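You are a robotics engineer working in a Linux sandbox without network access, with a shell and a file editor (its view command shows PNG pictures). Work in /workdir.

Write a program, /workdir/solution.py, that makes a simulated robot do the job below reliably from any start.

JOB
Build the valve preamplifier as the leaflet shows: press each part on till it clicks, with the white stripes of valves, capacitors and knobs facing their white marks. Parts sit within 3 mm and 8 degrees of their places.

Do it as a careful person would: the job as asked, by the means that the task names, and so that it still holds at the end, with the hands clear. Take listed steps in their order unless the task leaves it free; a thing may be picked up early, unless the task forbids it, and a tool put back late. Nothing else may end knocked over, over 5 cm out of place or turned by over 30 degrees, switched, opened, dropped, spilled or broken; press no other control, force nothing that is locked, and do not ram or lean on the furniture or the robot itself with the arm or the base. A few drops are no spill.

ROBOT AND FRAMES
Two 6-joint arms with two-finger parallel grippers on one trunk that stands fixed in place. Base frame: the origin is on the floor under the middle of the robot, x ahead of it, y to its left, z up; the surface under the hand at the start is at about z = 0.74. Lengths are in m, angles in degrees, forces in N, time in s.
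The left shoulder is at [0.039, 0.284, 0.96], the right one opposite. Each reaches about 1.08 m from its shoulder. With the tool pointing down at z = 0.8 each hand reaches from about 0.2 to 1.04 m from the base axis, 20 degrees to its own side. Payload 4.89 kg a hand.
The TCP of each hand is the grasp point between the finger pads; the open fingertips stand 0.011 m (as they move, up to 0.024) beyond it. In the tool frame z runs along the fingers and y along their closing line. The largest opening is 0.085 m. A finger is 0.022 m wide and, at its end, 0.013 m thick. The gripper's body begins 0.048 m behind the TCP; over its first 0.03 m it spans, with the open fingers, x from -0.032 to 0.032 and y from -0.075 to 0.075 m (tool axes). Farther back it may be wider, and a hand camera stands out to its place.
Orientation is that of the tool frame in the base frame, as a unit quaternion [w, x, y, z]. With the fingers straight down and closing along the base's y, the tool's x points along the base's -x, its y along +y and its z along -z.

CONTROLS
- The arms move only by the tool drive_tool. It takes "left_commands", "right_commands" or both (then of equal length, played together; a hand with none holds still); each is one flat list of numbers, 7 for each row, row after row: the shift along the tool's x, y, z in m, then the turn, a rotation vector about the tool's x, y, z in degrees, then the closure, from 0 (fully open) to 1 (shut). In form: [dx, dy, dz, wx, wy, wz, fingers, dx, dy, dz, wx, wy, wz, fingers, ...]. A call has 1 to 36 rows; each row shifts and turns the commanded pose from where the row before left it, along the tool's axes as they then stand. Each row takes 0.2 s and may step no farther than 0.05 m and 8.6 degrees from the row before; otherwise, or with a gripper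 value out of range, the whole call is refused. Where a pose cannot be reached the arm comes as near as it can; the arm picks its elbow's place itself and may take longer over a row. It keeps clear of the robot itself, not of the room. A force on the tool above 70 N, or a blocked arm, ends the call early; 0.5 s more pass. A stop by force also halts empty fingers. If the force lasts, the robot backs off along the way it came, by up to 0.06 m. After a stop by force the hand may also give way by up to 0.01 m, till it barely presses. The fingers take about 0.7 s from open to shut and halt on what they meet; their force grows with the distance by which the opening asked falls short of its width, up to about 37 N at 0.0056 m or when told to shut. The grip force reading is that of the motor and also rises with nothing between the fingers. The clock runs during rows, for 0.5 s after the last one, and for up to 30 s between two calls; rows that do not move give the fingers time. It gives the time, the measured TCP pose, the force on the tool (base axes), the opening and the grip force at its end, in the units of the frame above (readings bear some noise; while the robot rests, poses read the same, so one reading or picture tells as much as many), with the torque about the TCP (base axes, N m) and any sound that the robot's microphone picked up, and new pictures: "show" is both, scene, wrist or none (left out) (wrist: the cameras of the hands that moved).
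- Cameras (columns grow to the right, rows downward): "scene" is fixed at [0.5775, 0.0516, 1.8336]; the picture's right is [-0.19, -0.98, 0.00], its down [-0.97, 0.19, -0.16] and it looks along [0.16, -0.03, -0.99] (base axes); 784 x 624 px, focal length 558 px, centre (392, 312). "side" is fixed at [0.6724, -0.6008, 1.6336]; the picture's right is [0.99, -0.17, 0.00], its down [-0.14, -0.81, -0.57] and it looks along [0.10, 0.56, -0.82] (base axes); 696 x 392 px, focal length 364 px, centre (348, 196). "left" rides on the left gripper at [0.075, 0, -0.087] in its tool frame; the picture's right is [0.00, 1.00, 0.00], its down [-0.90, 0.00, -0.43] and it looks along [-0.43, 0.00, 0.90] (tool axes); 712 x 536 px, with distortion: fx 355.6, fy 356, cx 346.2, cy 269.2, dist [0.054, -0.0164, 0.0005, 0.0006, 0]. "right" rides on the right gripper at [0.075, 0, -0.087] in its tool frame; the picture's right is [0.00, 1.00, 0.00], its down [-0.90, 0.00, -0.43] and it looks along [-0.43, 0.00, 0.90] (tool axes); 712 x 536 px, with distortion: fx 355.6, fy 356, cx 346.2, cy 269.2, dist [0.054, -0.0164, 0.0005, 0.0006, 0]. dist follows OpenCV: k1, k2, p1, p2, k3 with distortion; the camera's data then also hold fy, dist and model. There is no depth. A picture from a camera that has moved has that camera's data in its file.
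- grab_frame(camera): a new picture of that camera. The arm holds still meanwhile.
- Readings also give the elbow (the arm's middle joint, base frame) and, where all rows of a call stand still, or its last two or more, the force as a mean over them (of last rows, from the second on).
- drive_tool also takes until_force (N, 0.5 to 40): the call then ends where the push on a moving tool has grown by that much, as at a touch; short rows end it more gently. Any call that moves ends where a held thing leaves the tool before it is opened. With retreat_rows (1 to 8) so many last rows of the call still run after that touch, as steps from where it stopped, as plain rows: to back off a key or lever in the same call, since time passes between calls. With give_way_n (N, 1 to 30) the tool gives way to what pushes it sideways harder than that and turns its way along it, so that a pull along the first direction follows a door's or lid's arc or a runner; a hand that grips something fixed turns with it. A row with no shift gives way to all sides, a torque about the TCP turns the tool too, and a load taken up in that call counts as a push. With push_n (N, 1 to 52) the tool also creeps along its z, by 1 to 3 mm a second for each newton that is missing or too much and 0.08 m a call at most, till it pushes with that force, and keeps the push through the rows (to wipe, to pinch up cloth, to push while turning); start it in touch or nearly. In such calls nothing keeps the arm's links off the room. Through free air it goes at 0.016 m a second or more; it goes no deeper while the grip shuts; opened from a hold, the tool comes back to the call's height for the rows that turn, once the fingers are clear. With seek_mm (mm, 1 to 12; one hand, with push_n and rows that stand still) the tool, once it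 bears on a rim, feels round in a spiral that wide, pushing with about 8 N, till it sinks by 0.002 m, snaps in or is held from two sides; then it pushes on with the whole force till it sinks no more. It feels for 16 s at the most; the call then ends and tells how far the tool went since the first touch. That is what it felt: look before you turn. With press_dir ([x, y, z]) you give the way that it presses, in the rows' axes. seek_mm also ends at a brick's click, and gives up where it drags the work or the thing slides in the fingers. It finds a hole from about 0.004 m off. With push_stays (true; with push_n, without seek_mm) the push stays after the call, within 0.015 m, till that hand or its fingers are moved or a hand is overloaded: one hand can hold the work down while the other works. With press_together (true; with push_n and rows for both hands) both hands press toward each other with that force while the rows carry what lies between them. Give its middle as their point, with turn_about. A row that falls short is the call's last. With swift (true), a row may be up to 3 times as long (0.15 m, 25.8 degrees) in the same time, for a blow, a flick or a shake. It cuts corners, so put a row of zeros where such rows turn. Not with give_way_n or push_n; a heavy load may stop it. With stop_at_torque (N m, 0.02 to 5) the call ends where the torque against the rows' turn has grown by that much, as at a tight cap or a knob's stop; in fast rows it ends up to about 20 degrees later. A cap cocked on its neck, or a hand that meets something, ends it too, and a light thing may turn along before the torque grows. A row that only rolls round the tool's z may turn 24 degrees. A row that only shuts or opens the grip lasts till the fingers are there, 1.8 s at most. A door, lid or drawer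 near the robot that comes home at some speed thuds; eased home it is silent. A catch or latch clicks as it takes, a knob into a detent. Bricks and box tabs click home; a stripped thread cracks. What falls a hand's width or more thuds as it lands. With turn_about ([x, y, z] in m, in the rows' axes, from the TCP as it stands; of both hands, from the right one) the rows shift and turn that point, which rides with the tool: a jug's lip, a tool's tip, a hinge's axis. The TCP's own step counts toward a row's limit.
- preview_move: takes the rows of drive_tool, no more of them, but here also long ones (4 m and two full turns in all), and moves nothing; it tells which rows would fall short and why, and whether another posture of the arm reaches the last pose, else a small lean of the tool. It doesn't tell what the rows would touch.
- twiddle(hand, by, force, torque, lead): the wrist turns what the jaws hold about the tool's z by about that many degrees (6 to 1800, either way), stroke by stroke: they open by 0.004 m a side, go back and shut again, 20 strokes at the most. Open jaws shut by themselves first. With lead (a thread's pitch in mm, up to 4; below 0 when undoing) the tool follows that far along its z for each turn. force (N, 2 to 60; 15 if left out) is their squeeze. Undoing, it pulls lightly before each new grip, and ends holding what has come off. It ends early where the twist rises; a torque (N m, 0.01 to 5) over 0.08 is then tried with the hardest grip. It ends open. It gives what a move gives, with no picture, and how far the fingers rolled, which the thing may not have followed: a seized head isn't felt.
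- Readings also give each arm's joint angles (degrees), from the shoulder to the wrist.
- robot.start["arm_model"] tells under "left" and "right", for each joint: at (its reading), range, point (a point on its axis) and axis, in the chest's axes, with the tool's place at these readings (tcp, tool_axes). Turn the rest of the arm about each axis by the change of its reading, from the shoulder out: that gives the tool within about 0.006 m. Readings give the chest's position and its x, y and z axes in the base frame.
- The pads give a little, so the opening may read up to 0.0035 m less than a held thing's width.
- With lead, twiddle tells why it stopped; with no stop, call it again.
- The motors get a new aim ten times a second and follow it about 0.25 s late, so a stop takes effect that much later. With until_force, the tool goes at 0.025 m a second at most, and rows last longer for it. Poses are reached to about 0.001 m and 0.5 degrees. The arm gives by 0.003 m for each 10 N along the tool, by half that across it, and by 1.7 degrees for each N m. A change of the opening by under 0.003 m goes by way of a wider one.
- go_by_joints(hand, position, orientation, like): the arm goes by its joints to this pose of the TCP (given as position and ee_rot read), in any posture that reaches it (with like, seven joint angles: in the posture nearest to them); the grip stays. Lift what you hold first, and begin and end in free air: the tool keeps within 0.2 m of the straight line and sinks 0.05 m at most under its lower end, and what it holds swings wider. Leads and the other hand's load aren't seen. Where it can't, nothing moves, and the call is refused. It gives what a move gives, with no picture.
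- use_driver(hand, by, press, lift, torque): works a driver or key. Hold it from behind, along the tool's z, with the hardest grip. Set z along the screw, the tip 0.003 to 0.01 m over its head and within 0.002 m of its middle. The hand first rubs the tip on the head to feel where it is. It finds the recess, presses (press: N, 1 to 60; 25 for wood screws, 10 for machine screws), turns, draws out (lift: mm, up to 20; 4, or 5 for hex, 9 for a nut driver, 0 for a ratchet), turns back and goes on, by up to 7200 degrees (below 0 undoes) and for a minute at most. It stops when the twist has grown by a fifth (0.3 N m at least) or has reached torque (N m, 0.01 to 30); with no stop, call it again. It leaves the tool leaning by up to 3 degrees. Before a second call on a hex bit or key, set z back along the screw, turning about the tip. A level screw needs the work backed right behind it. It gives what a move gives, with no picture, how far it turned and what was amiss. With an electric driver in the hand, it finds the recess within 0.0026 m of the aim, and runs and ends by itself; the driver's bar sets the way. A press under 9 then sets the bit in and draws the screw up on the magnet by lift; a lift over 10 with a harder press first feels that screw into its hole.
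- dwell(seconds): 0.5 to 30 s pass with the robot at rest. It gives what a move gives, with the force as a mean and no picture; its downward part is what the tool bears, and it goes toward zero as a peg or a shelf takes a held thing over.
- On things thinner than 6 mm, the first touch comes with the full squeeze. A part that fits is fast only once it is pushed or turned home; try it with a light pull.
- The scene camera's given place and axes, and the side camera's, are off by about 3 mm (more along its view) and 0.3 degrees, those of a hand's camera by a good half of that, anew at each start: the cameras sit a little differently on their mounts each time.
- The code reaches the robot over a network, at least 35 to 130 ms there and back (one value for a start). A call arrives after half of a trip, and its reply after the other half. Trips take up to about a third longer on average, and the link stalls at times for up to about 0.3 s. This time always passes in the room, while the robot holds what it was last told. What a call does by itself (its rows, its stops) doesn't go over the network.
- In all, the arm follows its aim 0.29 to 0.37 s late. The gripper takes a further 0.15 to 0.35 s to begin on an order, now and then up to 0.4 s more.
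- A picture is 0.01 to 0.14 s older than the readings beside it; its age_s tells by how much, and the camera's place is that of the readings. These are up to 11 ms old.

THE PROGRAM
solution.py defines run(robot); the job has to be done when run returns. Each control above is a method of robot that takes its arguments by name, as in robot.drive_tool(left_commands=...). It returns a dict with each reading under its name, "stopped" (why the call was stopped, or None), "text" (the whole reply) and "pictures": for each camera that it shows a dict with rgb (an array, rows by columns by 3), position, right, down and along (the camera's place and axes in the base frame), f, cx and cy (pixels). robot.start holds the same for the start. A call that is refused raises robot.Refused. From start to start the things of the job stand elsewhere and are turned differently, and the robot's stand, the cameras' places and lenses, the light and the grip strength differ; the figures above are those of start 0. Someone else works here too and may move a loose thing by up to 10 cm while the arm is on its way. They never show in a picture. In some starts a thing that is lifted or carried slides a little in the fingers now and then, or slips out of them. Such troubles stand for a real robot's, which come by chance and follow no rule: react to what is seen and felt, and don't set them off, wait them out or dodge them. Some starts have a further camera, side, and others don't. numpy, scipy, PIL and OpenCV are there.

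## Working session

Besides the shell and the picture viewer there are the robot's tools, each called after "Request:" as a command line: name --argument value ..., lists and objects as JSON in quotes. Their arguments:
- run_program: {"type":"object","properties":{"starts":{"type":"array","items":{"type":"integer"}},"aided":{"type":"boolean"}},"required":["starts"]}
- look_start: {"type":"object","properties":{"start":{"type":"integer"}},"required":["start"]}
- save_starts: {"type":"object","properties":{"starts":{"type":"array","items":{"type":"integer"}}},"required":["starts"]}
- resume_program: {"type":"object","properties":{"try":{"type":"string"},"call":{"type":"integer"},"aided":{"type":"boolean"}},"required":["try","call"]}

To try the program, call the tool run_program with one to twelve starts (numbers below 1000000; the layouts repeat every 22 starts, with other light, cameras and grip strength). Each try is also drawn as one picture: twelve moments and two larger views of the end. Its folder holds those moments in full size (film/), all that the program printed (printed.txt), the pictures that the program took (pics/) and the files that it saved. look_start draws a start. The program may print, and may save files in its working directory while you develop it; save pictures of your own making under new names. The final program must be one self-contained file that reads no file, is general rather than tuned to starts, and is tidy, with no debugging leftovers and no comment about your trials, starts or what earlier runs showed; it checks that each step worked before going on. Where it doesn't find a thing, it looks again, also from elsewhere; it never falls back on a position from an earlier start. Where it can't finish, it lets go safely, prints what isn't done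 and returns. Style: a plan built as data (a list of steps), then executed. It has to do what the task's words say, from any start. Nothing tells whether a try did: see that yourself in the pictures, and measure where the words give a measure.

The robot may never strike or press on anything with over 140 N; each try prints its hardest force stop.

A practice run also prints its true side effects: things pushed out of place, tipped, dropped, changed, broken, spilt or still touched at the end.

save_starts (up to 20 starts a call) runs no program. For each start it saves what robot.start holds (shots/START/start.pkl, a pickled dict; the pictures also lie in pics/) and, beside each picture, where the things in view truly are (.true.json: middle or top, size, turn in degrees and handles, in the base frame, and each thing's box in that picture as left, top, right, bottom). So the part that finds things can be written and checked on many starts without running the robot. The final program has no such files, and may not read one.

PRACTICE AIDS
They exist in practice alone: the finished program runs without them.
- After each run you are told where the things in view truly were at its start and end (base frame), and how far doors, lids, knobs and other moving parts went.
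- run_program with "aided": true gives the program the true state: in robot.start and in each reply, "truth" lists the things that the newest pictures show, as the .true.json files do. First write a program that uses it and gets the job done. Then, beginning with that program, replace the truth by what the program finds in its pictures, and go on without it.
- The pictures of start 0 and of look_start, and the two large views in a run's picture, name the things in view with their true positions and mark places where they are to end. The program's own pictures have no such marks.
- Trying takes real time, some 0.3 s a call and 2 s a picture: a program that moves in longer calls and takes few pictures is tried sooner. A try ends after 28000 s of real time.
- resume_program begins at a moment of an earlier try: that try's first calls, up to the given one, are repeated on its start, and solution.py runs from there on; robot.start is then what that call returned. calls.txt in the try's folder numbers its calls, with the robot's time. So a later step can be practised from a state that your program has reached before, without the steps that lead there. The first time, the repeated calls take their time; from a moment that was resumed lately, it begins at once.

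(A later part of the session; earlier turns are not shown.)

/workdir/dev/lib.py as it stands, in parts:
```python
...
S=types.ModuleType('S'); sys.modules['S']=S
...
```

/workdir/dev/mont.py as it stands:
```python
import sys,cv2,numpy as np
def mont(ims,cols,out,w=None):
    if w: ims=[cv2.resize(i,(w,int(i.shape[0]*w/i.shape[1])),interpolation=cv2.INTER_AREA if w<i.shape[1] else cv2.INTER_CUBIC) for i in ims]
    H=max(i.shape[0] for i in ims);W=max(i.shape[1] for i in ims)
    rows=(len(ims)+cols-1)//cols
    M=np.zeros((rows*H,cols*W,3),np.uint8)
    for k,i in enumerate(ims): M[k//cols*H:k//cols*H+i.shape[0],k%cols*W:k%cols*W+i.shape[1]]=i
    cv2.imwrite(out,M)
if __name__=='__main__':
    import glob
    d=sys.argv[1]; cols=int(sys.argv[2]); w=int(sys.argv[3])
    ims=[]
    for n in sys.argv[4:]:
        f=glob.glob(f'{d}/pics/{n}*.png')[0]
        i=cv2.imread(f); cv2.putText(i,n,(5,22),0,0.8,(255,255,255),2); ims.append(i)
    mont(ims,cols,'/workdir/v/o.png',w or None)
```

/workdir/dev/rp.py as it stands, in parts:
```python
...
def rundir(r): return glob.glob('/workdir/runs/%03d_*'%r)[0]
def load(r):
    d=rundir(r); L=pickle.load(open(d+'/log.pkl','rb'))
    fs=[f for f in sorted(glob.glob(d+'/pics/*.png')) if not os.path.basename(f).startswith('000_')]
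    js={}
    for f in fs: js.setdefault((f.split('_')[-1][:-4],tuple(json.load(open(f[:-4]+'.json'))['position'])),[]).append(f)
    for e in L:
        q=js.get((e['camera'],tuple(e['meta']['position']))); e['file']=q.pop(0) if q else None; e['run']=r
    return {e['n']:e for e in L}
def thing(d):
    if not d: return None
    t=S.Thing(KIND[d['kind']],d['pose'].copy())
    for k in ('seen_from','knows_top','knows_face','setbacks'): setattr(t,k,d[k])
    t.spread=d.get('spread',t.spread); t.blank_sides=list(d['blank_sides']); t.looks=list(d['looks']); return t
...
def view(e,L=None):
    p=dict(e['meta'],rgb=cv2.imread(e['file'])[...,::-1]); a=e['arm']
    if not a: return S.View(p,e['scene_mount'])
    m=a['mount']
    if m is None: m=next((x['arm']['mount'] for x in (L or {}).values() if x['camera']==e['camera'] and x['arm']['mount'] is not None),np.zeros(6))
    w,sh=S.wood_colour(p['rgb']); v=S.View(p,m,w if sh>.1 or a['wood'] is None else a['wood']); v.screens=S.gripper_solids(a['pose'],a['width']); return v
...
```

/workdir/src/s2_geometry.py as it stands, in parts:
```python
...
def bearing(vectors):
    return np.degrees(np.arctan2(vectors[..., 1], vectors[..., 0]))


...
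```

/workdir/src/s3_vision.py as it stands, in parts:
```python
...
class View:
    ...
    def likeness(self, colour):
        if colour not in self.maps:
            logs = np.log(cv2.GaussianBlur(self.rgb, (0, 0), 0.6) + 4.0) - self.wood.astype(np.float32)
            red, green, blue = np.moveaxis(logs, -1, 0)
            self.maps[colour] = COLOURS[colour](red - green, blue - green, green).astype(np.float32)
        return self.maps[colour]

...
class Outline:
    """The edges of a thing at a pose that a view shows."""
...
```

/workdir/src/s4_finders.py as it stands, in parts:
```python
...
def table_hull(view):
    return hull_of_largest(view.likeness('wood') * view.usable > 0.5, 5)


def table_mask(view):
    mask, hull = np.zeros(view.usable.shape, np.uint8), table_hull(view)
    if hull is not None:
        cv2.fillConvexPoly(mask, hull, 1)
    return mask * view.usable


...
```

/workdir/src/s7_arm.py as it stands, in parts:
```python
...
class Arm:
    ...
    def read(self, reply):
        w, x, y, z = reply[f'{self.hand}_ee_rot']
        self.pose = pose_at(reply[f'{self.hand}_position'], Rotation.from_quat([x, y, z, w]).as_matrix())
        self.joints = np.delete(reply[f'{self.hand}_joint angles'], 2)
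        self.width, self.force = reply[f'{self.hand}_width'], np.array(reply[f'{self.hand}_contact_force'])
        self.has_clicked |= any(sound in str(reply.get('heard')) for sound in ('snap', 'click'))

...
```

```bash
cd /workdir; cat src/s8_builder.py; cat dev/debug.py dev/rp.py dev/lib.py dev/build.py dev/ed.py dev/t_plan.py; ls runs
```

```text
# ------------------------------------------------------------------ doing the job

ATTEMPTS, MOST_LEGS, MOST_LOOKS = 6, 10, 3
MOST_SLIDE = 0.025         # how much lower than it was gripped a part may come to hang
SWEEP = [(x, y) for row, y in enumerate(np.linspace(0.5, -0.6, 6)) for x in (0.70, 0.95)[::(-1) ** row]]


class Builder:
    """Carries out the plan."""

    def __init__(self, robot):
        self.robot, self.bench = robot, Bench()
        self.arms = {hand: Arm(robot, hand) for hand in SIDES}
        self.scene_mount = np.zeros(6)

    def build(self, plan):
        if self.persist(self.prepare):
            for step in plan:
                if step.after in ('', *(done.name for done in self.bench.done)):
                    self.persist(self.fit, step)
        self.persist(self.park)
        left = [step.name for step in plan if step not in self.bench.done]
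        print('Not done: ' + ', '.join(left) if left else 'The preamplifier is built.')

    def persist(self, task, *arguments):
        """Does a task; after a setback it frees the hands, takes stock and tries again. Tells whether it worked."""
        for attempt in range(ATTEMPTS):
            try:
                if attempt:
                    self.survey()
                task(*arguments)
                return True
            except (Setback, Impasse, self.robot.Refused) as trouble:
                print(f'Setback: {trouble}')
                for arm in self.arms.values():
                    self.let_go(arm)
                if isinstance(trouble, Impasse):
                    break
        return False

    # -------------------------------------------------------------- moving about

    def park(self, but=None):
        for hand, arm in self.arms.items():
            if hand != but and not arm.is_parked:
                arm.travel(parking(hand), self.bench.solids())

    def go(self, hand, tool, opening=0.0):
        """Brings a hand to a pose, with the other one out of the way."""
        self.park(but=hand)
        arm = self.arms[hand]
        if not arm.leg:
            arm.opening = opening
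        arm.travel(tool, self.bench.solids())
        return arm

    # -------------------------------------------------------------- looking

    def prepare(self):
        if not self.bench.chassis:
            self.survey()
        for hand in ('right', 'left'):
            if self.arms[hand].mount is None:
                self.calibrate(hand)
        for part in sorted(self.bench.loose, key=lambda part: -part.centre[1]):
            self.inspect(part)

    def survey(self):
        """Looks at the whole table from above, with the arms out of the way."""
        self.park()
        view = View(self.robot.grab_frame(camera='scene')['pictures']['scene'], self.scene_mount)
        self.bench.find_furnishings(view)
        if not self.bench.chassis:
            raise Setback('the chassis is not in sight')
        self.bench.observe(view, is_thorough=True)

    def look_down_on(self, hand, target, distance, roll=0.0):
        """A steep view of a point, with the wrist rolled about so far."""
        tools, joints, eyes = look_poses(hand, target, (distance,), self.bench.solids())
        if not len(tools):
            raise Setback(f'the {hand} hand cannot get a view')
        costs = np.abs(joints[:, 5] - roll) + 2.0 * np.abs(angle_between(eyes - target, Z) - 20.0) + 0.3 * np.abs(joints[:, 4] - 90.0)
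        return self.go(hand, tools[costs.argmin()], FULL_OPENING).look()

    def calibrate(self, hand):
        """Works out how a hand's camera sits on its mount, and where the chassis is, from three looks at it."""
        bench, chassis = self.bench, self.bench.chassis
        views = [self.look_down_on(hand, chassis.pose[:3, 3] + DECK * Z, 0.22, roll * SIDES[hand]) for roll in (-110.0, 0.0, 110.0)]
        pose, mount = fit_chassis(views, chassis.pose, bench.solids(chassis), reach=0.016)
        if pose is None:
            bench.chassis = None
            raise Setback('the print on the chassis is not where it should be')
        self.arms[hand].mount = mount
        if chassis.seen_from > CLOSE:
            error = pose[:3, 3] - chassis.pose[:3, 3]
            self.scene_mount[:3] += error @ bench.overview.pose[:3, :3]
            for thing in (bench.board, bench.leaflet, *bench.loose):
                if thing and thing.seen_from > 0.5:
                    thing.pose = shifted(thing.pose, error)
        chassis.pose, chassis.seen_from = pose, 0.22
        for view in views:
            bench.observe(view)

    def locate_chassis(self, view, hand):
        """Brings the chassis's pose up to date, where a hand's view shows enough of its print."""
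        chassis, solids = self.bench.chassis, self.bench.solids(self.bench.chassis)
        if landmarks_in_sight(view, chassis.pose, solids).sum() >= 15:
            pose = fit_chassis([view], chassis.pose, solids, self.arms[hand].mount, 0.004 if chassis.seen_from < CLOSE else 0.016)[0]
            chassis.seen_from = np.inf if pose is None else 0.22
            if pose is None:
                raise Setback('the chassis is not where it was')
            chassis.pose = pose

    def inspect(self, part):
        """Looks at a part from close by till its place, its top and its stripe are known, or no look helps."""
        while part in self.bench.loose and len(part.looks) < MOST_LOOKS and not part.is_known:
            look = plan_look(self.bench, part, {hand: (arm.joints, not arm.is_parked) for hand, arm in self.arms.items()})
            if not look:
                break
            hand, tool, eye = look
            part.looks.append(eye)
            self.bench.observe(self.go(hand, tool, FULL_OPENING).look())
        if part.blank_sides and not part.knows_face:
            part.pose = spun(part.pose, bearing(unseen_sides(part).sum(axis=0)))

    def find(self, kind):
        """The loose parts of a kind, each seen from close by; searches the table where there is none."""
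        for place in (None, *SWEEP, None):
            parts = None
            while parts != self.bench.loose_of(kind):
                parts = self.bench.loose_of(kind)
                for part in parts:
                    self.inspect(part)
            if parts:
                return parts
            if place:
                self.bench.observe(self.look_down_on(nearer_hand(place), np.array([*place, TABLE]), 0.30), is_thorough=True)
            else:
                self.survey()
        raise Impasse(f'no {kind.name} is to be found')

    # -------------------------------------------------------------- handling the parts

    def fit(self, step):
        """Brings a part to its seat, in as many carries as that takes."""
        if self.bench.chassis.seen_from > CLOSE:
            middle = self.bench.chassis.pose[:3, 3] + DECK * Z
            self.locate_chassis(self.look_down_on(nearer_hand(middle), middle, 0.22), nearer_hand(middle))
        for _ in range(MOST_LEGS):
            leg = choose_leg(self.bench, self.find(step.kind), step)
            try:
                if self.pick(leg):
                    self.deliver(self.arms[leg.hand], step)
            except Setback:
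                leg.part.setbacks += 1
                raise
            if step in self.bench.done:
                return
        raise Setback(f'{step.name} takes too many carries')

    def pick(self, leg):
        """Grips the leg's part and lifts it; tells False where a last look shows that the plan no longer holds."""
        bench, part, grip, planned = self.bench, leg.part, leg.grip, leg.part.pose
        arm = self.go(leg.hand, shifted(part.pose @ grip.tool, HOVER * Z), grip.width + SLACK)
        bench.observe(arm.look())
        tool = part.pose @ grip.tool
        if (part not in bench.loose or np.any(np.array(difference(planned, part.pose)) > (0.006, 8.0))
                or (leg.is_last and not part.knows_face)
                or np.isinf(access_costs(leg.hand, tool[None], grip.width, bench.solids(part), [])[0])):
            return False
        if arm.come_down(tool) > 0.003:
            part.forget()
            raise Setback(f'the fingers met something on the way down to the {part.kind.name}')
        arm.settle(tool)
        arm.set_opening(0.0)
        if not arm.is_closed_on(grip):
            arm.set_opening(max(grip.width, arm.width) + SLACK)
            part.forget()
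            raise Setback(f'the fingers did not close on the {part.kind.name}')
        arm.leg, arm.load = leg, pose_at(local(arm.pose, tool[:3, 3]) * [1.0, 0.0, 1.0]) @ inverse(grip.tool)
        bench.loose.remove(part)
        bench.held = part
        arm.rise()
        return True

    def deliver(self, arm, step):
        """Carries the held part to its leg's goal, which moves along with the chassis or the board under it."""
        bench, leg = self.bench, arm.leg
        self.carry(arm, leg.goal)
        view = arm.look()
        view.screens += Thing(leg.part.kind, arm.pose @ arm.load).solids()
        base = next((slab for slab in bench.slabs() if slab.is_under(leg.goal[:3, 3])), None)
        before = base and base.pose
        bench.observe(view)
        if leg.is_last:
            self.locate_chassis(view, arm.hand)
        goal = base.pose @ inverse(before) @ leg.goal if base else leg.goal
        if leg.is_last:
            self.press(arm, goal, step)
        elif self.lower(arm, goal) > (0.006 if base else MOST_SLIDE):
            raise Setback(f'the {leg.part.kind.name} does not come to rest')
        else:
            self.leave(arm, goal)

    def carry(self, arm, goal):
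        if arm.is_closed_on(arm.leg.grip):
            self.go(arm.hand, shifted(goal @ inverse(arm.load), HOVER * Z))
        if not arm.is_closed_on(arm.leg.grip):
            raise Setback(f'the {arm.leg.part.kind.name} has left the fingers')

    def lower(self, arm, goal, entry=0.011):
        """Brings the held part down on a place till it touches; tells how far above the place it then is."""
        tool = goal @ inverse(arm.load)
        if arm.come_down(shifted(tool, (entry + 0.003) * Z)) < 0.002:
            arm.settle(shifted(tool, (entry + 0.003) * Z))
            arm.feel_down(shifted(tool, -0.004 * Z))
        return arm.pose[2, 3] - tool[2, 3]

    def press(self, arm, seat, step):
        """Presses the held part on till it clicks."""
        arm.has_clicked = False
        if self.lower(arm, seat, step.kind.entry) < step.kind.entry + MOST_SLIDE:
            for force in (18.0, 26.0):
                if not arm.has_clicked and arm.is_closed_on(arm.leg.grip):
                    arm.push_home(force)
        if not arm.has_clicked:
            self.bench.chassis.seen_from = np.inf
            raise Setback(f'{step.name} did not click')
        self.bench.done.append(step)
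        self.release(arm)

    def leave(self, arm, goal):
        """Leaves the held part where it has come to rest."""
        part = arm.leg.part
        part.pose = shifted(goal, ((arm.pose @ arm.load)[:3, 3] - goal[:3, 3]) * [1.0, 1.0, 0.0])
        part.looks, part.blank_sides, part.spread = [], [], 0.002 ** 2 * np.eye(2)
        self.bench.loose.append(part)
        self.release(arm)

    def release(self, arm):
        arm.set_opening(arm.leg.grip.width + SLACK)
        arm.leg = self.bench.held = None
        arm.rise()

    def let_go(self, arm):
        """Frees a hand after a setback: a part that it still holds goes back to where it came from."""
        if arm.pose[2, 3] < TABLE + 0.18:
            arm.rise()
        for _ in range(ATTEMPTS):
            if not arm.leg or arm.width < 0.01:
                break
            part = arm.leg.part
            try:
                self.go(arm.hand, shifted(part.pose @ inverse(arm.load), HOVER * Z))
            except Setback:
                continue
            self.lower(arm, part.pose)
            self.leave(arm, part.pose)
            part.forget()
        if arm.leg and arm.width < 0.01:
            arm.leg = self.bench.held = None


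def nearer_hand(place):
    return 'left' if place[1] > 0.0 else 'right'


def run(robot):
    Builder(robot).build(PLAN)
# ---- development logger (never part of the final program)
import pickle as _pk, time as _tm, traceback as _tb
_MOST=5; _LOG=[]; _T0=_tm.time(); _ST={'n':0,'clock':0,'truth':[],'b':None,'pic':None,'tsim':0.}
_NM={'valve':'valve','shield':'valve shield','green transformer':'transformer','yellow transformer':'transformer','capacitor':'capacitor','black knob':'large knob','red knob':'small knob'}
def _r(a,k=1000,d=1): return (np.asarray(a)*k).round(d).tolist()
def _p(*a): print('%3d %5.0f'%(_ST['n'],_ST['clock']),*a)
def _snap(b):
    f=lambda t: t and dict(kind=t.kind.name,pose=t.pose.copy(),seen_from=t.seen_from,knows_top=t.knows_top,knows_face=t.knows_face,blank_sides=list(t.blank_sides),looks=list(t.looks),setbacks=t.setbacks,spread=t.spread)
    return dict(chassis=f(b.chassis),board=f(b.board),leaflet=f(b.leaflet),held=f(b.held),loose=[f(t) for t in b.loose],done=[s.name for s in b.done],table=b.table)
def _err(kind,pose):
    c=apply(pose,[0,0,(kind.height-kind.pins)/2]); T=[t for t in _ST['truth'] if t['name']==_NM[kind.name]]
    if not T: return ''
    t=min(T,key=lambda t:length(c-t['centre']))
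    if length(c-t['centre'])>.04: return 'notruth'
    return 'err%s yaw%.0f tilt%.0f/%.0f'%(_r(c-t['centre'],1000,0),wrapped(bearing(pose[:3,0])-t['yaw']-(90 if 'knob' in kind.name else -90)),angle_between(pose[:3,2],Z),t['tilt'])
class _Robot:
    def __init__(s,r): s.r=r; s.start=r.start; s.Refused=r.Refused
    def drive_tool(s,**k):
        t=_tm.time(); x=s.r.drive_tool(**k); _ST['tsim']+=_tm.time()-t; _ST['n']+=1; _ST['clock']=x['clock']; h='left' if 'left_commands' in k else 'right'
        if (x['stopped'] and 'changed by as much' not in x['stopped']) or x.get('heard') or 'push_n' in k:
            _p('   ',h[0],'push' if 'push_n' in k else '',(x['stopped'] or '').split(':',1)[-1].split(';')[0][:90].replace(' it sank and bears again, or is held from two sides','ok'),x.get('heard') or '','F',x[h+'_contact_force'],'w',x[h+'_width'],*[l.split(':')[1] for l in x['text'].split('\n') if 'since the first touch' in l])
        return x
    def grab_frame(s,camera):
        t=_tm.time(); x=s.r.grab_frame(camera=camera); _ST['tsim']+=_tm.time()-t; _ST['n']+=1; _ST['truth']=x.get('truth') or []
        B=_ST['b']; a=B.arms.get(camera)
        _LOG.append(dict(n=_ST['n'],camera=camera,meta={k:v for k,v in x['pictures'][camera].items() if k!='rgb'},truth=_ST['truth'],bench=_snap(B.bench),by=[f.name for f in _tb.extract_stack()[-4:-1]],
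            arm=a and dict(pose=a.pose,width=a.width,mount=a.mount,wood=a.wood,load=a.load if a.leg else None),scene_mount=B.scene_mount.copy()))
        return x
def _wrap(owner,name,before=None,after=None):
    f=owner[name] if isinstance(owner,dict) else getattr(owner,name)
    def g(*a,**k):
        c=before and before(*a,**k); out=f(*a,**k)
        if after: after(out,c,*a,**k)
        return out
    owner.__setitem__(name,g) if isinstance(owner,dict) else setattr(owner,name,g)
def _d(t): return '%s%s%s'%(t.kind.name,_r(t.centre,1,3),'' if t.is_upright else 'L')
def _obs(out,old,b,view,**k):
    ch=['-'+_d(t) for t in old if t not in b.loose]+['+'+_d(t) for t in b.loose if t not in old]
    if ch: _p('  seen',*(ch if len(ch)<8 else [len(ch),'missing',[k.name for k in KINDS if b.missing(k)>0]]))
_wrap(Bench,'observe',lambda b,*a,**k:list(b.loose),_obs)
_wrap(Builder,'calibrate',None,lambda o,c,B,h:_p('calib',h,_r(B.arms[h].mount),_r(B.bench.chassis.pose[:2,3],1,4),round(float(bearing(B.bench.chassis.pose[:3,0])),2)))
_wrap(Builder,'prepare',None,lambda o,c,B:_p('prepared; unknown:',[(_d(t),round(float(t.seen_from),2),t.knows_top,t.knows_face) for t in B.bench.loose if not t.is_known],'real %.0f'%(_tm.time()-_T0)))
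_wrap(globals(),'choose_leg',None,lambda l,c,b,p,s:_p(s.name+':',_d(l.part),l.hand,'tilt %.0f'%angle_between(l.grip.tool[:3,2],-Z),'h %.0f'%(1000*l.grip.tool[2,3]),'w %.0f'%(1000*l.grip.width),'seat' if l.is_last else 'to %s%s'%(_r(l.goal[:3,3],1,3),'' if l.goal[2,2]>.9 else 'L'),'cost %.1f'%l.cost))
def _loc(o,c,B,view,hand):
    p=B.bench.chassis.pose; a=B.arms[hand]
    if length(p[:2,3]-c[:2,3])>.0018: _p('   chassis',_r(p[:2,3]-c[:2,3]),'%.2f'%wrapped(bearing(p[:3,0])-bearing(c[:3,0])),'n',landmarks_in_sight(view,p,B.bench.solids(B.bench.chassis)).sum())
_wrap(Builder,'locate_chassis',lambda B,*a:B.bench.chassis.pose,_loc)
_wrap(Builder,'lower',lambda B,a,*r:_err(a.leg.part.kind,a.pose@a.load),lambda o,c,B,a,*r:_p('   lowered %.1f'%(1000*o),c))
def _rel(B,a):
    if a.leg.part not in B.bench.loose: _p('   seated',_r((a.pose@a.load)[:3,3]-B.bench.seat(B.bench.done[-1])[:3,3]))
_wrap(Builder,'release',_rel)
class _Abort(Exception): pass
def _lg(B,a):
    if a.hand=='left':
        _ST['sb']=_ST.get('sb',0)+1; _p('   state',[(h[0],_r(x.pose[:3,3],1,3),_r(x.joints,1,0),x.width) for h,x in B.arms.items() if not x.is_parked])
        if _ST['sb']>_MOST: raise _Abort()
_wrap(Builder,'let_go',_lg)
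def _sweep(B,h,t,d,*a):
    if d==.30:
        _ST['sw']=_ST.get('sw',0)+1
        if _ST['sw']>12: raise _Abort()
_wrap(Builder,'look_down_on',_sweep)
def run(robot):
    B=_ST['b']=Builder(_Robot(robot))
    try: B.build(PLAN[_FIRST:_LAST])
    except _Abort: print('aborted by the logger')
    except Exception: print(_tb.format_exc()[-1500:])
    print('real %.0f in robot calls %.0f pictures %d'%(_tm.time()-_T0,_ST['tsim'],len(_LOG)))
    _pk.dump(_LOG,open('log.pkl','wb'))
"""replay helpers: entries of a run's log with their pictures"""
from lib import *
import cv2,time,os
from mont import mont
KIND={k.name:k for k in (*S.KINDS,S.CHASSIS,S.BOARD,S.LEAFLET)}
NM={'valve':'valve','shield':'valve shield','green transformer':'transformer','yellow transformer':'transformer','capacitor':'capacitor','black knob':'large knob','red knob':'small knob'}
def rundir(r): return glob.glob('/workdir/runs/%03d_*'%r)[0]
def load(r):
    d=rundir(r); L=pickle.load(open(d+'/log.pkl','rb'))
    fs=[f for f in sorted(glob.glob(d+'/pics/*.png')) if not os.path.basename(f).startswith('000_')]
    js={}
    for f in fs: js.setdefault((f.split('_')[-1][:-4],tuple(json.load(open(f[:-4]+'.json'))['position'])),[]).append(f)
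    for e in L:
        q=js.get((e['camera'],tuple(e['meta']['position']))); e['file']=q.pop(0) if q else None; e['run']=r
    return {e['n']:e for e in L}
def thing(d):
    if not d: return None
    t=S.Thing(KIND[d['kind']],d['pose'].copy())
    for k in ('seen_from','knows_top','knows_face','setbacks'): setattr(t,k,d[k])
    t.spread=d.get('spread',t.spread); t.blank_sides=list(d['blank_sides']); t.looks=list(d['looks']); return t
def bench(e):
    d=e['bench']; b=S.Bench(); b.table=d['table']
    for k in ('chassis','board','leaflet','held'): setattr(b,k,thing(d[k]))
    b.loose=[thing(t) for t in d['loose']]; b.done=[s for n in d['done'] for s in S.PLAN if s.name==n]; return b
def view(e,L=None):
    p=dict(e['meta'],rgb=cv2.imread(e['file'])[...,::-1]); a=e['arm']
    if not a: return S.View(p,e['scene_mount'])
    m=a['mount']
    if m is None: m=next((x['arm']['mount'] for x in (L or {}).values() if x['camera']==e['camera'] and x['arm']['mount'] is not None),np.zeros(6))
    w,sh=S.wood_colour(p['rgb']); v=S.View(p,m,w if sh>.1 or a['wood'] is None else a['wood']); v.screens=S.gripper_solids(a['pose'],a['width']); return v
def tthing(t,k):
    R=S.turn(S.Z,t['yaw']+(90 if 'knob' in k.name else -90))
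    if t['tilt']>20: R=R@S.turn(S.Y,t['tilt'])@S.turn(S.Z,90)
    return S.Thing(k,S.pose_at(np.array(t['centre'])-R[:,2]*(k.height-k.pins)/2,R),.2,knows_top=True,knows_face=True)
def crop(v,c,half=.06,size=240,outlines=(),text=None):
    """enlarged crop round a world point, with outlines [(kind,pose,colour)]"""
    px=v.project(np.array(c)); h=half*v.scale(np.array(c)); k=size/(2*h)
    M=np.array([[k,0,size/2-k*px[0]],[0,k,size/2-k*px[1]]]); im=cv2.warpAffine(v.rgb[...,::-1].astype(np.uint8),M,(size,size),flags=cv2.INTER_CUBIC)
    for kind,pose,col in outlines:
        for p in S.Outline(v,kind,pose).pixels@M[:,:2].T+M[:,2]: cv2.circle(im,(int(round(p[0])),int(round(p[1]))),1 if size>300 else 0,col,-1)
    if text: cv2.putText(im,text,(3,13),0,.42,(0,0,0),3); cv2.putText(im,text,(3,13),0,.42,(255,255,255),1)
    return im
def sheet(ims,cols,out='/workdir/v/o.png'):
    ims=ims+[np.zeros_like(ims[0])]*(-len(ims)%cols); cv2.imwrite(out,np.vstack([np.hstack(ims[i:i+cols]) for i in range(0,len(ims),cols)]))
"""dev helper: loads src/*.py into one namespace"""
import glob,pickle,json,sys,types
import numpy as np
sys.path.insert(0,'/workdir/dev')
S=types.ModuleType('S'); sys.modules['S']=S
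for f in sorted(glob.glob('/workdir/src/s*.py')):
    exec(compile(open(f).read(),f,'exec'),S.__dict__)
def start(n): return pickle.load(open(f'/workdir/shots/{n}/start.pkl','rb'))
def truth(n):
    out={}
    for f in glob.glob(f'/workdir/shots/{n}/pics/*.true.json'):
        for t in json.load(open(f))['things']: out[(t['name'],tuple(t['centre']))]=t
    return list(out.values())
import glob,sys
text='\n\n'.join(open(f).read().strip('\n')+'\n' for f in sorted(glob.glob('/workdir/src/s*.py')))
if len(sys.argv)>1:
    text+='\n\n_FIRST,_LAST=%s,%s\n'%tuple((sys.argv[2:]+['0','14'][len(sys.argv)-2:])[:2])+open('/workdir/dev/debug.py').read()
open('/workdir/solution.py','w').write(text); compile(text,'solution.py','exec'); print(text.count('\n'),'lines')
def sub(p,a,b,n=1):
    p='/workdir/src/'+[f for f in __import__('os').listdir('/workdir/src') if f.startswith(p)][0]
    s=open(p).read(); assert a in s,(p,a); assert n==0 or s.count(a)==n,(p,a,s.count(a)); open(p,'w').write(s.replace(a,b))
def block(p,start,end,new):
    p='/workdir/src/'+[f for f in __import__('os').listdir('/workdir/src') if f.startswith(p)][0]
    s=open(p).read(); i=s.index(start); j=s.index(end,i+1) if end else len(s); open(p,'w').write(s[:i]+new+s[j:])
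from t_parts import *
import os
def true_bench(n):
    f=f'/tmp/bench{n}.pkl'
    if os.path.exists(f): d=pickle.load(open(f,'rb'))
    else:
        v=scene_view(start(n)); b=S.Bench(); b.find_furnishings(v); b.observe(v)
        d=dict(c=b.chassis.pose,b=b.board.pose,l=b.leaflet.pose,t=b.table,p=[(t.kind.name,t.pose) for t in b.loose]); pickle.dump(d,open(f,'wb'))
    b=S.Bench(); b.overview=scene_view(start(n)); b.table=d['t']; b.leaflet=S.Thing(S.LEAFLET,d['l']); T=both(n)
    c=[t for t in T if t['name']=='preamp chassis'][0]
    b.chassis=S.Thing(S.CHASSIS,S.pose_at([*c['centre'][:2],.74],S.turn(S.Z,c['yaw']))); off=b.chassis.pose[:3,3]-d['c'][:3,3]
    bo=[t for t in T if t['name']=='valve board']
    b.board=S.Thing(S.BOARD,S.pose_at([*bo[0]['centre'][:2],.74],S.turn(S.Z,bo[0]['yaw']+90)) if bo else S.shifted(d['b'],off))
    tr=[t for t in T if t['name']=='transformer']
    for t in T:
        ks=[k for k in S.KINDS if NAME[k]==t['name']]
        if not ks: continue
        k=ks[0]
        if len(ks)>1:
            seen=[(np.hypot(*(p[:2,3]-t['centre'][:2])),nm) for nm,p in d['p'] if 'transformer' in nm]
            dd,nm=min(seen); k=[q for q in ks if (q.name==nm)==(dd<.03)][0]
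        R=S.turn(S.Z,t['yaw']+(90 if 'knob' in k.name else -90))
        if t['tilt']>20: R=R@S.turn(S.Y,t['tilt'])@S.turn(S.Z,90)
        th=S.Thing(k,S.pose_at(np.array(t['centre'])-R[:,2]*(k.height-k.pins)/2,R),.2,knows_top=True,knows_face=True)
        if abs(t['tilt']-90)<3: th.pose[2,3]=.74+k.half[0]
        b.loose.append(th)
    return b
def desc(leg):
    g=leg.grip.tool; tilt=S.angle_between(g[:3,2],-S.Z)
    return '%s%s%s'%(leg.hand[0],round(tilt) if abs(g[2,1])<.5 else 'E','' if leg.is_last else ('u' if leg.goal[2,2]>.9 else 'L'))
if __name__=='__main__':
  for n in map(int,sys.argv[1:]):
    b=true_bench(n); out=[]; t0=time.time(); legs=0
    for step in S.PLAN:
        o=[]; cand=[p for p in b.loose if p.kind is step.kind]
        for i in range(7):
            leg=S.best_leg(b,cand,step)
            movers=[q for p in cand for q in S.in_the_way_of(b,p)] if not leg else S.shut_in_by(b,step,leg.part) if leg.is_last else []
            e=next(filter(None,(S.early_leg(b,q) for q in movers)),None)
            if e:
                o.append('[%s %s %.1f]'%(e.part.kind.name[:5],desc(e),S.pick_costs(e.part,b.solids(e.part)).min())); e.part.pose=e.goal; legs+=1; continue
            if not leg:
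                o.append('FAIL(%s)'%(' '.join('start %s'%p.centre.round(2) if not np.isfinite(S.pick_costs(p,b.solids(p)).min()) else 'seat' if not np.isfinite(S.grip_costs(p.kind,[b.seat(step)],b.solids(p)).min()) else 'route' for p in cand))); break
            legs+=1
            o.append(desc(leg)+('*%d'%leg.cost if len(o)==0 and leg.cost>11 else '')); cand=[leg.part]
            if leg.is_last: break
            leg.part.pose=leg.goal
        if cand: b.loose.remove(cand[0])
        b.done.append(step); out.append('>'.join(o))
    print(n,legs,' '.join(x for x in out if len(x)>3),round(time.time()-t0),flush=True)
003_start0
004_start0
005_start8
006_start8
007_start8
008_start0
009_start1
009_start2
009_start3
```

```bash
cd /workdir; ls runs/009_start1 runs/009_start1/film; ls runs/009_start1/pics | head -8; ls runs/009_start1/pics | wc -l; cat runs/009_start1/printed.txt | cut -c1-200 | head -120
```

```text
runs/009_start1:
calls.txt
film
film.png
log.pkl
pics
printed.txt
solution.py

runs/009_start1/film:
00_0s.png
01_30s.png
02_75s.png
03_105s.png
04_143s.png
05_221s.png
06_282s.png
07_400s.png
08_501s.png
09_652s.png
10_828s.png
11_874s.png
000_left.json
000_left.png
000_right.json
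000_right.png
000_scene.json
000_scene.png
000_side.json
000_side.png
164
  3     6   seen 14 missing []
  9    30 calib right [-0.6, -1.5, 0.0, 2.0, 0.1, -3.2] [0.7997, 0.0693] -89.74
 16    51 calib left [-1.3, -1.3, -1.9, 0.4, -0.4, -5.8] [0.8012, 0.0706] -89.66
 47   124 prepared; unknown: [('valve[0.76, 0.47, 0.786]', 0.21, True, False)] real 133
 47   124 valve V2: valve[0.763, 0.285, 0.786] left tilt 15 h 50 w 30 seat cost 0.4
 60   157    lowered -0.4 err[2.0, 1.0, -5.0] yaw1 tilt0/0
 61   165     l push ok snap F [-0.8, 0.3, 0.4] w 0.0286  [0.0009, 0.0003, -0.0044]
 61   165    seated [1.1, -0.2, -5.0]
 63   168 valve V1: valve[0.657, 0.004, 0.786] left tilt 0 h 50 w 30 seat cost 0.6
 75   198    lowered 5.1 err[-0.0, -0.0, 0.0] yaw1 tilt0/0
 76   209     l push ok snap F [-0.4, 0.5, 0.3] w 0.0284  [-0.003, 0.0002, -0.0046]
 76   209    seated [-0.9, -0.5, -0.0]
 78   212 valve V3: valve[0.76, 0.47, 0.786] left tilt 30 h 29 w 30 to [0.62, 0.32, 0.751] cost 3.8
 89   237    lowered 0.1 err[0.0, -1.0, -0.0] yaw21 tilt0/0
 98   260 valve V3: valve[0.621, 0.321, 0.786] left tilt 30 h 29 w 30 to [0.62, 0.32, 0.751] cost 3.7
110   288    lowered 0.1 err[2.0, 0.0, -0.0] yaw-9 tilt0/0
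114   294 valve V3: valve[0.619, 0.322, 0.786] right tilt 15 h 50 w 30 seat cost 0.4
124   321    chassis [-2.0, -1.7] -0.15 n 32
129   330    lowered 5.6 err[0.0, -0.0, 0.0] yaw-0 tilt0/0
130   339     r push ok snap F [-1.0, 0.4, 1.4] w 0.0281  [0.0, 0.0001, -0.0054]
130   339    seated [0.8, 0.9, -0.6]
132   342 shield V2: shield[0.803, -0.261, 0.774] right tilt 15 h 62 w 44 seat cost 0.2
142   367    lowered 11.5 err[0.0, 0.0, 0.0] yaw3 tilt0/0
143   370     r push ok snap F [-0.4, 1.4, 1.4] w 0.044  [0.0, 0.0007, -0.0007]
143   370    seated [0.1, 1.9, -0.7]
145   373 shield V1: shield[0.923, -0.328, 0.774] right tilt 30 h 73 w 44 seat cost 0.8
158   402     r   the force on the tool changed by as much as was asked snap F [0.4, 4.1, -1.2] w 0.0442
158   402    lowered -0.7 err[-0.0, -1.0, 1.0] yaw-124 tilt0/0
158   402    seated [-0.6, 1.1, -0.7]
160   405 shield V3: shield[0.954, 0.07, 0.774] left tilt 15 h 62 w 44 seat cost 1.0
171   432    chassis [-0.2, 2.3] 0.11 n 22
176   441    lowered 12.8 err[-0.0, -1.0, 0.0] yaw-75 tilt0/0
177   444     l push ok snap F [0.9, -1.2, 0.2] w 0.0442  [-0.0005, -0.0005, -0.0128]
177   444    seated [-1.3, -1.6, -1.3]
179   447 transformer INPUT: green transformer[0.848, 0.354, 0.78] left tilt 0 h 45 w 37 seat cost 0.3
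192   476    lowered 5.3 err[0.0, -2.0, -5.0] yaw179 tilt0/1
193   481     l push ok snap F [-0.2, -0.2, -1.3] w 0.0378  [-0.0015, -0.0024, -0.0109]
193   481    seated [-1.4, -3.1, -5.2]
195   484 transformer OUTPUT: black knob[0.94, -0.032, 0.75] right tilt 15 h 31 w 34 to [0.62, 0.32, 0.74] cost 4.4
206   515    lowered -0.3 err[1.0, 0.0, -1.0] yaw-0 tilt0/0
208   518 transformer OUTPUT: yellow transformer[0.662, 0.205, 0.78] right tilt 15 h 44 w 37 seat cost 0.3
216   535    chassis [-1.9, -2.6] -0.11 n 22
220   542    lowered 10.4 err[1.0, -1.0, -0.0] yaw0 tilt0/0
221   547     r push ok snap F [-0.6, 1.4, 1.4] w 0.038  [-0.0005, 0.0008, -0.0108]
221   547    seated [-0.4, 1.2, -0.4]
223   551 left capacitor: capacitor[0.912, 0.516, 0.753]L left tilt 75 h 29 w 26 to [0.56, 0.742, 0.756] cost 6.9
235   610    lowered -3.7 err[-0.0, 0.0, 1.0] yaw2 tilt0/0
236   611     l   thud, thud F [-0.8, -0.3, 0.2] w 0.0358
237   613 left capacitor: capacitor[0.56, 0.743, 0.777] left tilt 0 h 35 w 26 seat cost 0.0
239   619   seen -capacitor[0.56, 0.743, 0.777]
239   619 left capacitor: capacitor[0.679, 0.144, 0.753]L right tilt 120 h 9 w 26 to [0.702, 0.33, 0.753]L cost 15.9
251   674    lowered 16.0 err[-0.0, -0.0, -0.0] yaw-91 tilt90/90
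253   677 left capacitor: capacitor[0.72, 0.34, 0.753]L left tilt 45 h 38 w 26 to [0.56, 0.742, 0.756] cost 6.0
Setback: the fingers met something on the way down to the capacitor
257   693    state [('l', [0.735, 0.351, 0.78], [-10.0, 62.0, 50.0, 68.0, 76.0, 14.0], 0.0358)]
266   714 left capacitor: capacitor[0.721, 0.343, 0.764]L left tilt 30 h 33 w 26 to [0.56, 0.742, 0.756] cost 3.7
Setback: the fingers met something on the way down to the capacitor
269   726    state [('l', [0.732, 0.348, 0.777], [-11.0, 71.0, 34.0, 50.0, 73.0, 11.0], 0.0354)]
278   748 left capacitor: capacitor[0.722, 0.343, 0.764]L left tilt 30 h 33 w 26 to [0.56, 0.742, 0.756] cost 3.7
Setback: the fingers met something on the way down to the capacitor
282   761    state [('l', [0.732, 0.35, 0.778], [-11.0, 72.0, 34.0, 49.0, 74.0, 11.0], 0.0357)]
291   783 left capacitor: capacitor[0.721, 0.343, 0.764]L left tilt 30 h 33 w 26 to [0.56, 0.742, 0.756] cost 3.8
Setback: the fingers met something on the way down to the capacitor
294   795    state [('l', [0.73, 0.348, 0.778], [-11.0, 71.0, 35.0, 50.0, 74.0, 11.0], 0.0359)]
301   810 left capacitor: capacitor[0.722, 0.342, 0.764]L left tilt 30 h 33 w 26 to [0.56, 0.742, 0.756] cost 3.6
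Setback: the fingers met something on the way down to the capacitor
305   823    state [('l', [0.731, 0.348, 0.778], [-11.0, 72.0, 34.0, 50.0, 74.0, 10.0], 0.0352)]
314   845 left capacitor: capacitor[0.721, 0.343, 0.764]L left tilt 75 h 27 w 26 to [0.696, 0.358, 0.756] cost 7.4
326   874    lowered 11.9 err[-4.0, -4.0, 1.0] yaw74 tilt0/3
Setback: the capacitor does not come to rest
326   874    state [('l', [0.713, 0.375, 0.795], [-18.0, 75.0, 32.0, 34.0, 64.0, 8.0], 0.0264)]
aborted by the logger
real 1107 in robot calls 834 pictures 78
```

```bash
cd /workdir; python3 - <<'E'
import re
s=open('dev/rp.py').read()
s=s.replace("def rundir(r): return glob.glob('/workdir/runs/%03d_*'%r)[0]","def rundir(r): return glob.glob('/workdir/runs/%03d_start%d'%r if isinstance(r,tuple) else '/workdir/runs/%03d_*'%r)[0]")
open('dev/rp.py','w').write(s)
E
cat dev/t_big.py dev/t_parts.py; cd dev; python3 - <<'E'
from rp import *
L=load((9,1))
last=None
for n,e in L.items():
    b=e['bench']['board']
    if b is not None:
        k=(b['pose'][:2,3].round(3).tolist(),round(float(S.bearing(b['pose'][:3,0])),1),round(float(b['seen_from']),2))
        if k!=last: print(n,e['by'],k); last=k
print([ (t['name'],t['centre'],t['yaw']) for t in L[3]['truth'] if t['name'] in('valve board','preamp chassis')])
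E
```

```text
from lib import *
import cv2,time
from mont import mont
def scene_view(s,cam='scene'):
    v=S.View(s['pictures'][cam])
    for h in S.SIDES:
        q=np.delete(s[h+'_joint angles'],2)[None]; T=S.forward_kinematics(h,q)[0]
        c,r=S.robot_balls(h,T,q,.085)
        for p,rad in zip(c[0],r):
            cv2.circle(v.usable,tuple(v.project(p).round().astype(int).tolist()),int((rad+.015)*v.scale(p)),0,-1)
    return v
def draw(im,v,t,col,k=1):
    o=S.Outline(v,t.kind,t.pose)
    for p in (o.pixels+.5)*k: cv2.circle(im,(int(p[0]),int(p[1])),0 if k==1 and t.kind in S.KINDS else 1,col,-1)
if __name__=='__main__':
  ims=[]
  for n in range(40):
    s=start(n); v=scene_view(s); t0=time.time()
    L=S.find_leaflet(v); C=S.find_slab(v,S.CHASSIS); B=S.find_slab(v,S.BOARD,C.solids())
    T={t['name']:t for t in truth(n)}
    c=T.get('preamp chassis'); b=T.get('valve board')
    e=lambda th,t,o:(((th.pose[:2,3]-t['centre'][:2])*1e3).round(0).tolist(),round(float(S.wrapped(S.bearing(th.pose[:3,0])-t['yaw']-o)),1)) if th and t else (th is not None)
    print(n,e(C,c,0),e(B,b,90),L and L.pose[:2,3].round(2),round(time.time()-t0,1))
    im=s['pictures']['scene']['rgb'][...,::-1].copy()
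    im[S.table_mask(v)<.5]//=2
    for t in (L,C,B):
        if t: draw(im,v,t,(0,255,0))
    ims.append(im)
  mont([ims[i] for i in (3,8,11,17,24,31)],3,'/workdir/v/o.png',640)
from t_big import *
import sys
NAME={S.VALVE:'valve',S.SHIELD:'valve shield',S.INPUT:'transformer',S.OUTPUT:'transformer',S.CAPACITOR:'capacitor',S.BLACK_KNOB:'large knob',S.RED_KNOB:'small knob'}
def both(n):
    out={}
    for m in (n%22,n%22+22):
        if m<40:
            for t in truth(m):
                if not any(t['name']==o['name'] and np.abs(np.array(t['centre'])-o['centre']).max()<.004 for o in out.values()): out[(t['name'],tuple(t['centre']))]=t
    return list(out.values())
if __name__=='__main__':
  for n in map(int,sys.argv[1:]):
    s=start(n); v=scene_view(s); t0=time.time()
    b=S.Bench(); b.find_furnishings(v); b.observe(v)
    T=[t for t in both(n) if t['name'] in NAME.values()]; line=[]; used=[]
    for th in b.loose:
        k=th.kind; t=min(T,key=lambda t:np.hypot(*(np.array(t['centre'][:2])-th.centre[:2])))
        d=np.hypot(*(np.array(t['centre'][:2])-th.centre[:2]))
        ok=t['name']==NAME[k] and d<.018 and (t['tilt']<20)==th.is_upright and abs(t['centre'][2]+(.005 if k.pins and t['tilt']<20 else 0)-th.centre[2])<.004
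        if ok: used.append(t)
        else: line.append('BAD %s %s %s'%(k.name,th.centre.round(2),(t['name'],t['tilt'],t['centre'][2]) if d<.025 else ''))
    for t in T:
        if t not in used and S.sample(v.usable,v.project(np.array(t['centre'])+S.radial([0,90,180,270])*.015)).min()>.5: line.append('MISS %s %s'%(t['name'],t['centre']))
    if line or not b.leaflet: print(n,len(b.loose),len(T),bool(b.leaflet),' | '.join(line),round(time.time()-t0))
    im=s['pictures']['scene']['rgb'][...,::-1].copy(); im=cv2.resize(im,None,fx=2,fy=2,interpolation=cv2.INTER_CUBIC)
    for t in b.loose+[b.leaflet]:
        if t: draw(im,v,t,(255,0,255) if t.kind is S.VALVE else (0,255,0),2)
    cv2.imwrite(f'/tmp/det{n}.png',im)
5 ['g', 'look_down_on', 'look'] ([0.541, 0.635], -83.6, 1.36)
12 ['g', 'look_down_on', 'look'] ([0.535, 0.634], -83.6, 1.36)
310 ['find', 'inspect', 'look'] ([0.8, 0.32], -1.6, 1.21)
312 ['find', 'inspect', 'look'] ([0.801, 0.321], -1.1, 0.27)
314 ['find', 'inspect', 'look'] ([0.8, 0.32], -1.2, 0.22)
324 ['fit', 'deliver', 'look'] ([0.8, 0.32], -1.3, 0.22)
[('preamp chassis', [0.8, 0.07, 0.774], -90.0)]
```

View /workdir/runs/009_start1/pics/000_scene.png

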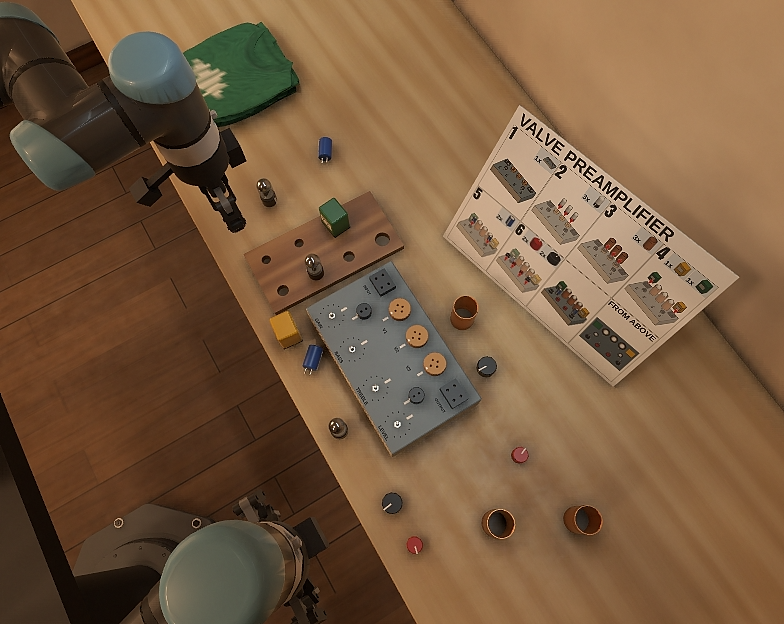

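```bash
cd /workdir/dev; python3 - <<'E'
from rp import *
L=load((9,1)); e=L[3]; v=view(e)
im=v.rgb[...,::-1].astype(np.uint8).copy()
m=S.table_mask(v); im2=(v.likeness('teak')*255).astype(np.uint8); im2=cv2.cvtColor(im2,cv2.COLOR_GRAY2BGR); im2[m<.5]//=3
im2[...,1]=np.maximum(im2[...,1],(v.likeness('wood')*100).astype(np.uint8))
b=thing(L[5]['bench']['board'])
for p in S.Outline(v,S.BOARD,b.pose).pixels: cv2.circle(im,(int(p[0]),int(p[1])),1,(0,255,0),-1)
cv2.polylines(im,[S.table_hull(v)],True,(255,0,0),1)
cv2.imwrite('/workdir/v/o.png',cv2.resize(np.hstack([im,im2]),None,fx=.75,fy=.75,interpolation=cv2.INTER_AREA))
E
```

```text
(no output)
```

View /workdir/v/o.png

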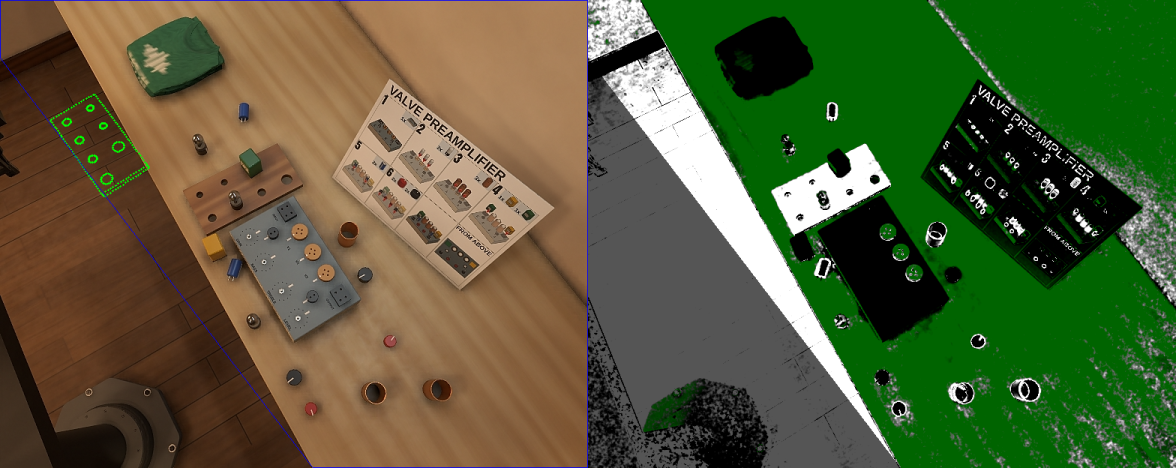

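```bash
cd /workdir; grep -v "lowered\|seated\|push ok" runs/009_start2/printed.txt | cut -c1-170; echo; grep -A14 "left capacitor" runs/009_start3/printed.txt | cut -c1-170 | head -60
```

```text
  3     6   seen 14 missing []
  9    27 calib right [-0.1, 0.3, -4.5, -4.1, -1.1, 1.8] [0.8309, 0.0781] 179.68
 16    49 calib left [-0.4, 0.8, -3.2, -1.4, 1.0, -3.3] [0.8303, 0.0798] 179.97
 43   115 prepared; unknown: [('capacitor[0.618, 0.107, 0.753]L', 0.21, True, False)] real 120
 43   115 valve V2: valve[0.808, 0.448, 0.786] left tilt 0 h 50 w 30 seat cost 0.5
 56   157 valve V1: valve[0.632, 0.299, 0.786] left tilt 15 h 50 w 30 seat cost 0.7
 68   192 valve V3: valve[0.849, 0.213, 0.786] left tilt 0 h 50 w 30 seat cost 0.6
 83   234 shield V2: shield[0.832, -0.289, 0.774] right tilt 15 h 62 w 44 seat cost 0.1
 95   269     r   the force on the tool changed by as much as was asked snap F [-1.1, -3.4, -0.5] w 0.0439
 97   272 shield V1: shield[0.849, -0.125, 0.774] right tilt 15 h 62 w 44 seat cost 0.2
109   298     r   the force on the tool changed by as much as was asked snap F [0.4, -0.5, -0.8] w 0.0443
111   301 shield V3: shield[0.894, -0.214, 0.774] right tilt 0 h 62 w 44 seat cost 0.0
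Setback: the fingers did not close on the shield
116   317    state [('r', [0.895, -0.215, 0.802], [5.0, 62.0, 45.0, 107.0, 90.0, 5.0], 0.052)]
119   323   seen -shield[0.894, -0.214, 0.774] +shield[0.958, -0.227, 0.774]
121   332 shield V3: shield[0.961, -0.232, 0.774] right tilt 15 h 62 w 44 seat cost 0.1
130   361     r   the force on the tool changed by as much as was asked snap F [0.7, 0.1, -0.6] w 0.0432
132   364 transformer INPUT: green transformer[0.661, 0.217, 0.78] left tilt 30 h 44 w 37 seat cost 0.8
149   406 transformer OUTPUT: yellow transformer[1.087, 0.225, 0.78] left tilt 45 h 57 w 37 seat cost 1.1
157   429    chassis [-1.3, 1.7] 0.39 n 15
163   442 left capacitor: capacitor[0.618, 0.107, 0.753]L left tilt 75 h 29 w 26 to [0.704, 0.356, 0.756] cost 7.2
176   472 left capacitor: capacitor[0.704, 0.358, 0.777] left tilt 15 h 34 w 26 seat cost 0.4
Setback: no grip brings a capacitor to its seat
189   506    state [('l', [0.918, 0.083, 0.942], [10.0, 61.0, 30.0, 101.0, 78.0, -51.0], 0.0353)]
Setback: no grip brings a capacitor to its seat
191   511    state []
Setback: no grip brings a capacitor to its seat
192   511    state []
Setback: no grip brings a capacitor to its seat
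193   511    state []
Setback: no grip brings a capacitor to its seat
194   511    state []
aborted by the logger
real 627 in robot calls 526 pictures 48

153   400 left capacitor: capacitor[0.669, 0.459, 0.753]L left tilt 60 h 34 w 26 seat cost 2.9
166   431    lowered 11.7 err[-0.0, -0.0, 1.0] yaw2 tilt0/1
167   439     l push ok snap F [0.1, 0.9, 1.4] w 0.027  [0.0023, -0.001, -0.0117]
167   439    seated [3.3, -1.0, 0.5]
169   443 right capacitor: capacitor[0.625, 0.001, 0.753]L left tilt 45 h 38 w 26 to [0.71, 0.32, 0.756] cost 6.0
181   469    lowered 1.3 err[-0.0, 0.0, 2.0] yaw18 tilt0/0
185   475 right capacitor: capacitor[0.709, 0.321, 0.777] left tilt 15 h 34 w 26 seat cost 0.1
197   502    lowered 9.6 err[-1.0, -0.0, -0.0] yaw-12 tilt0/0
198   519     l push   F [-4.9, -6.7, 7.4] w 0.0263  [-0.0008, 0.0009, -0.0011]
199   536     l push   F [-3.6, 9.3, 7.4] w 0.027  [-0.0027, -0.0039, -0.0019]
Setback: right capacitor did not click
199   536    state [('l', [0.786, -0.059, 0.85], [27.0, 54.0, 58.0, 128.0, 100.0, 20.0], 0.027)]
202   545    lowered 16.1 notruth
212   567   seen -capacitor[0.722, 0.31, 0.777]L
214   571   seen +capacitor[0.739, 0.306, 0.769]L
```

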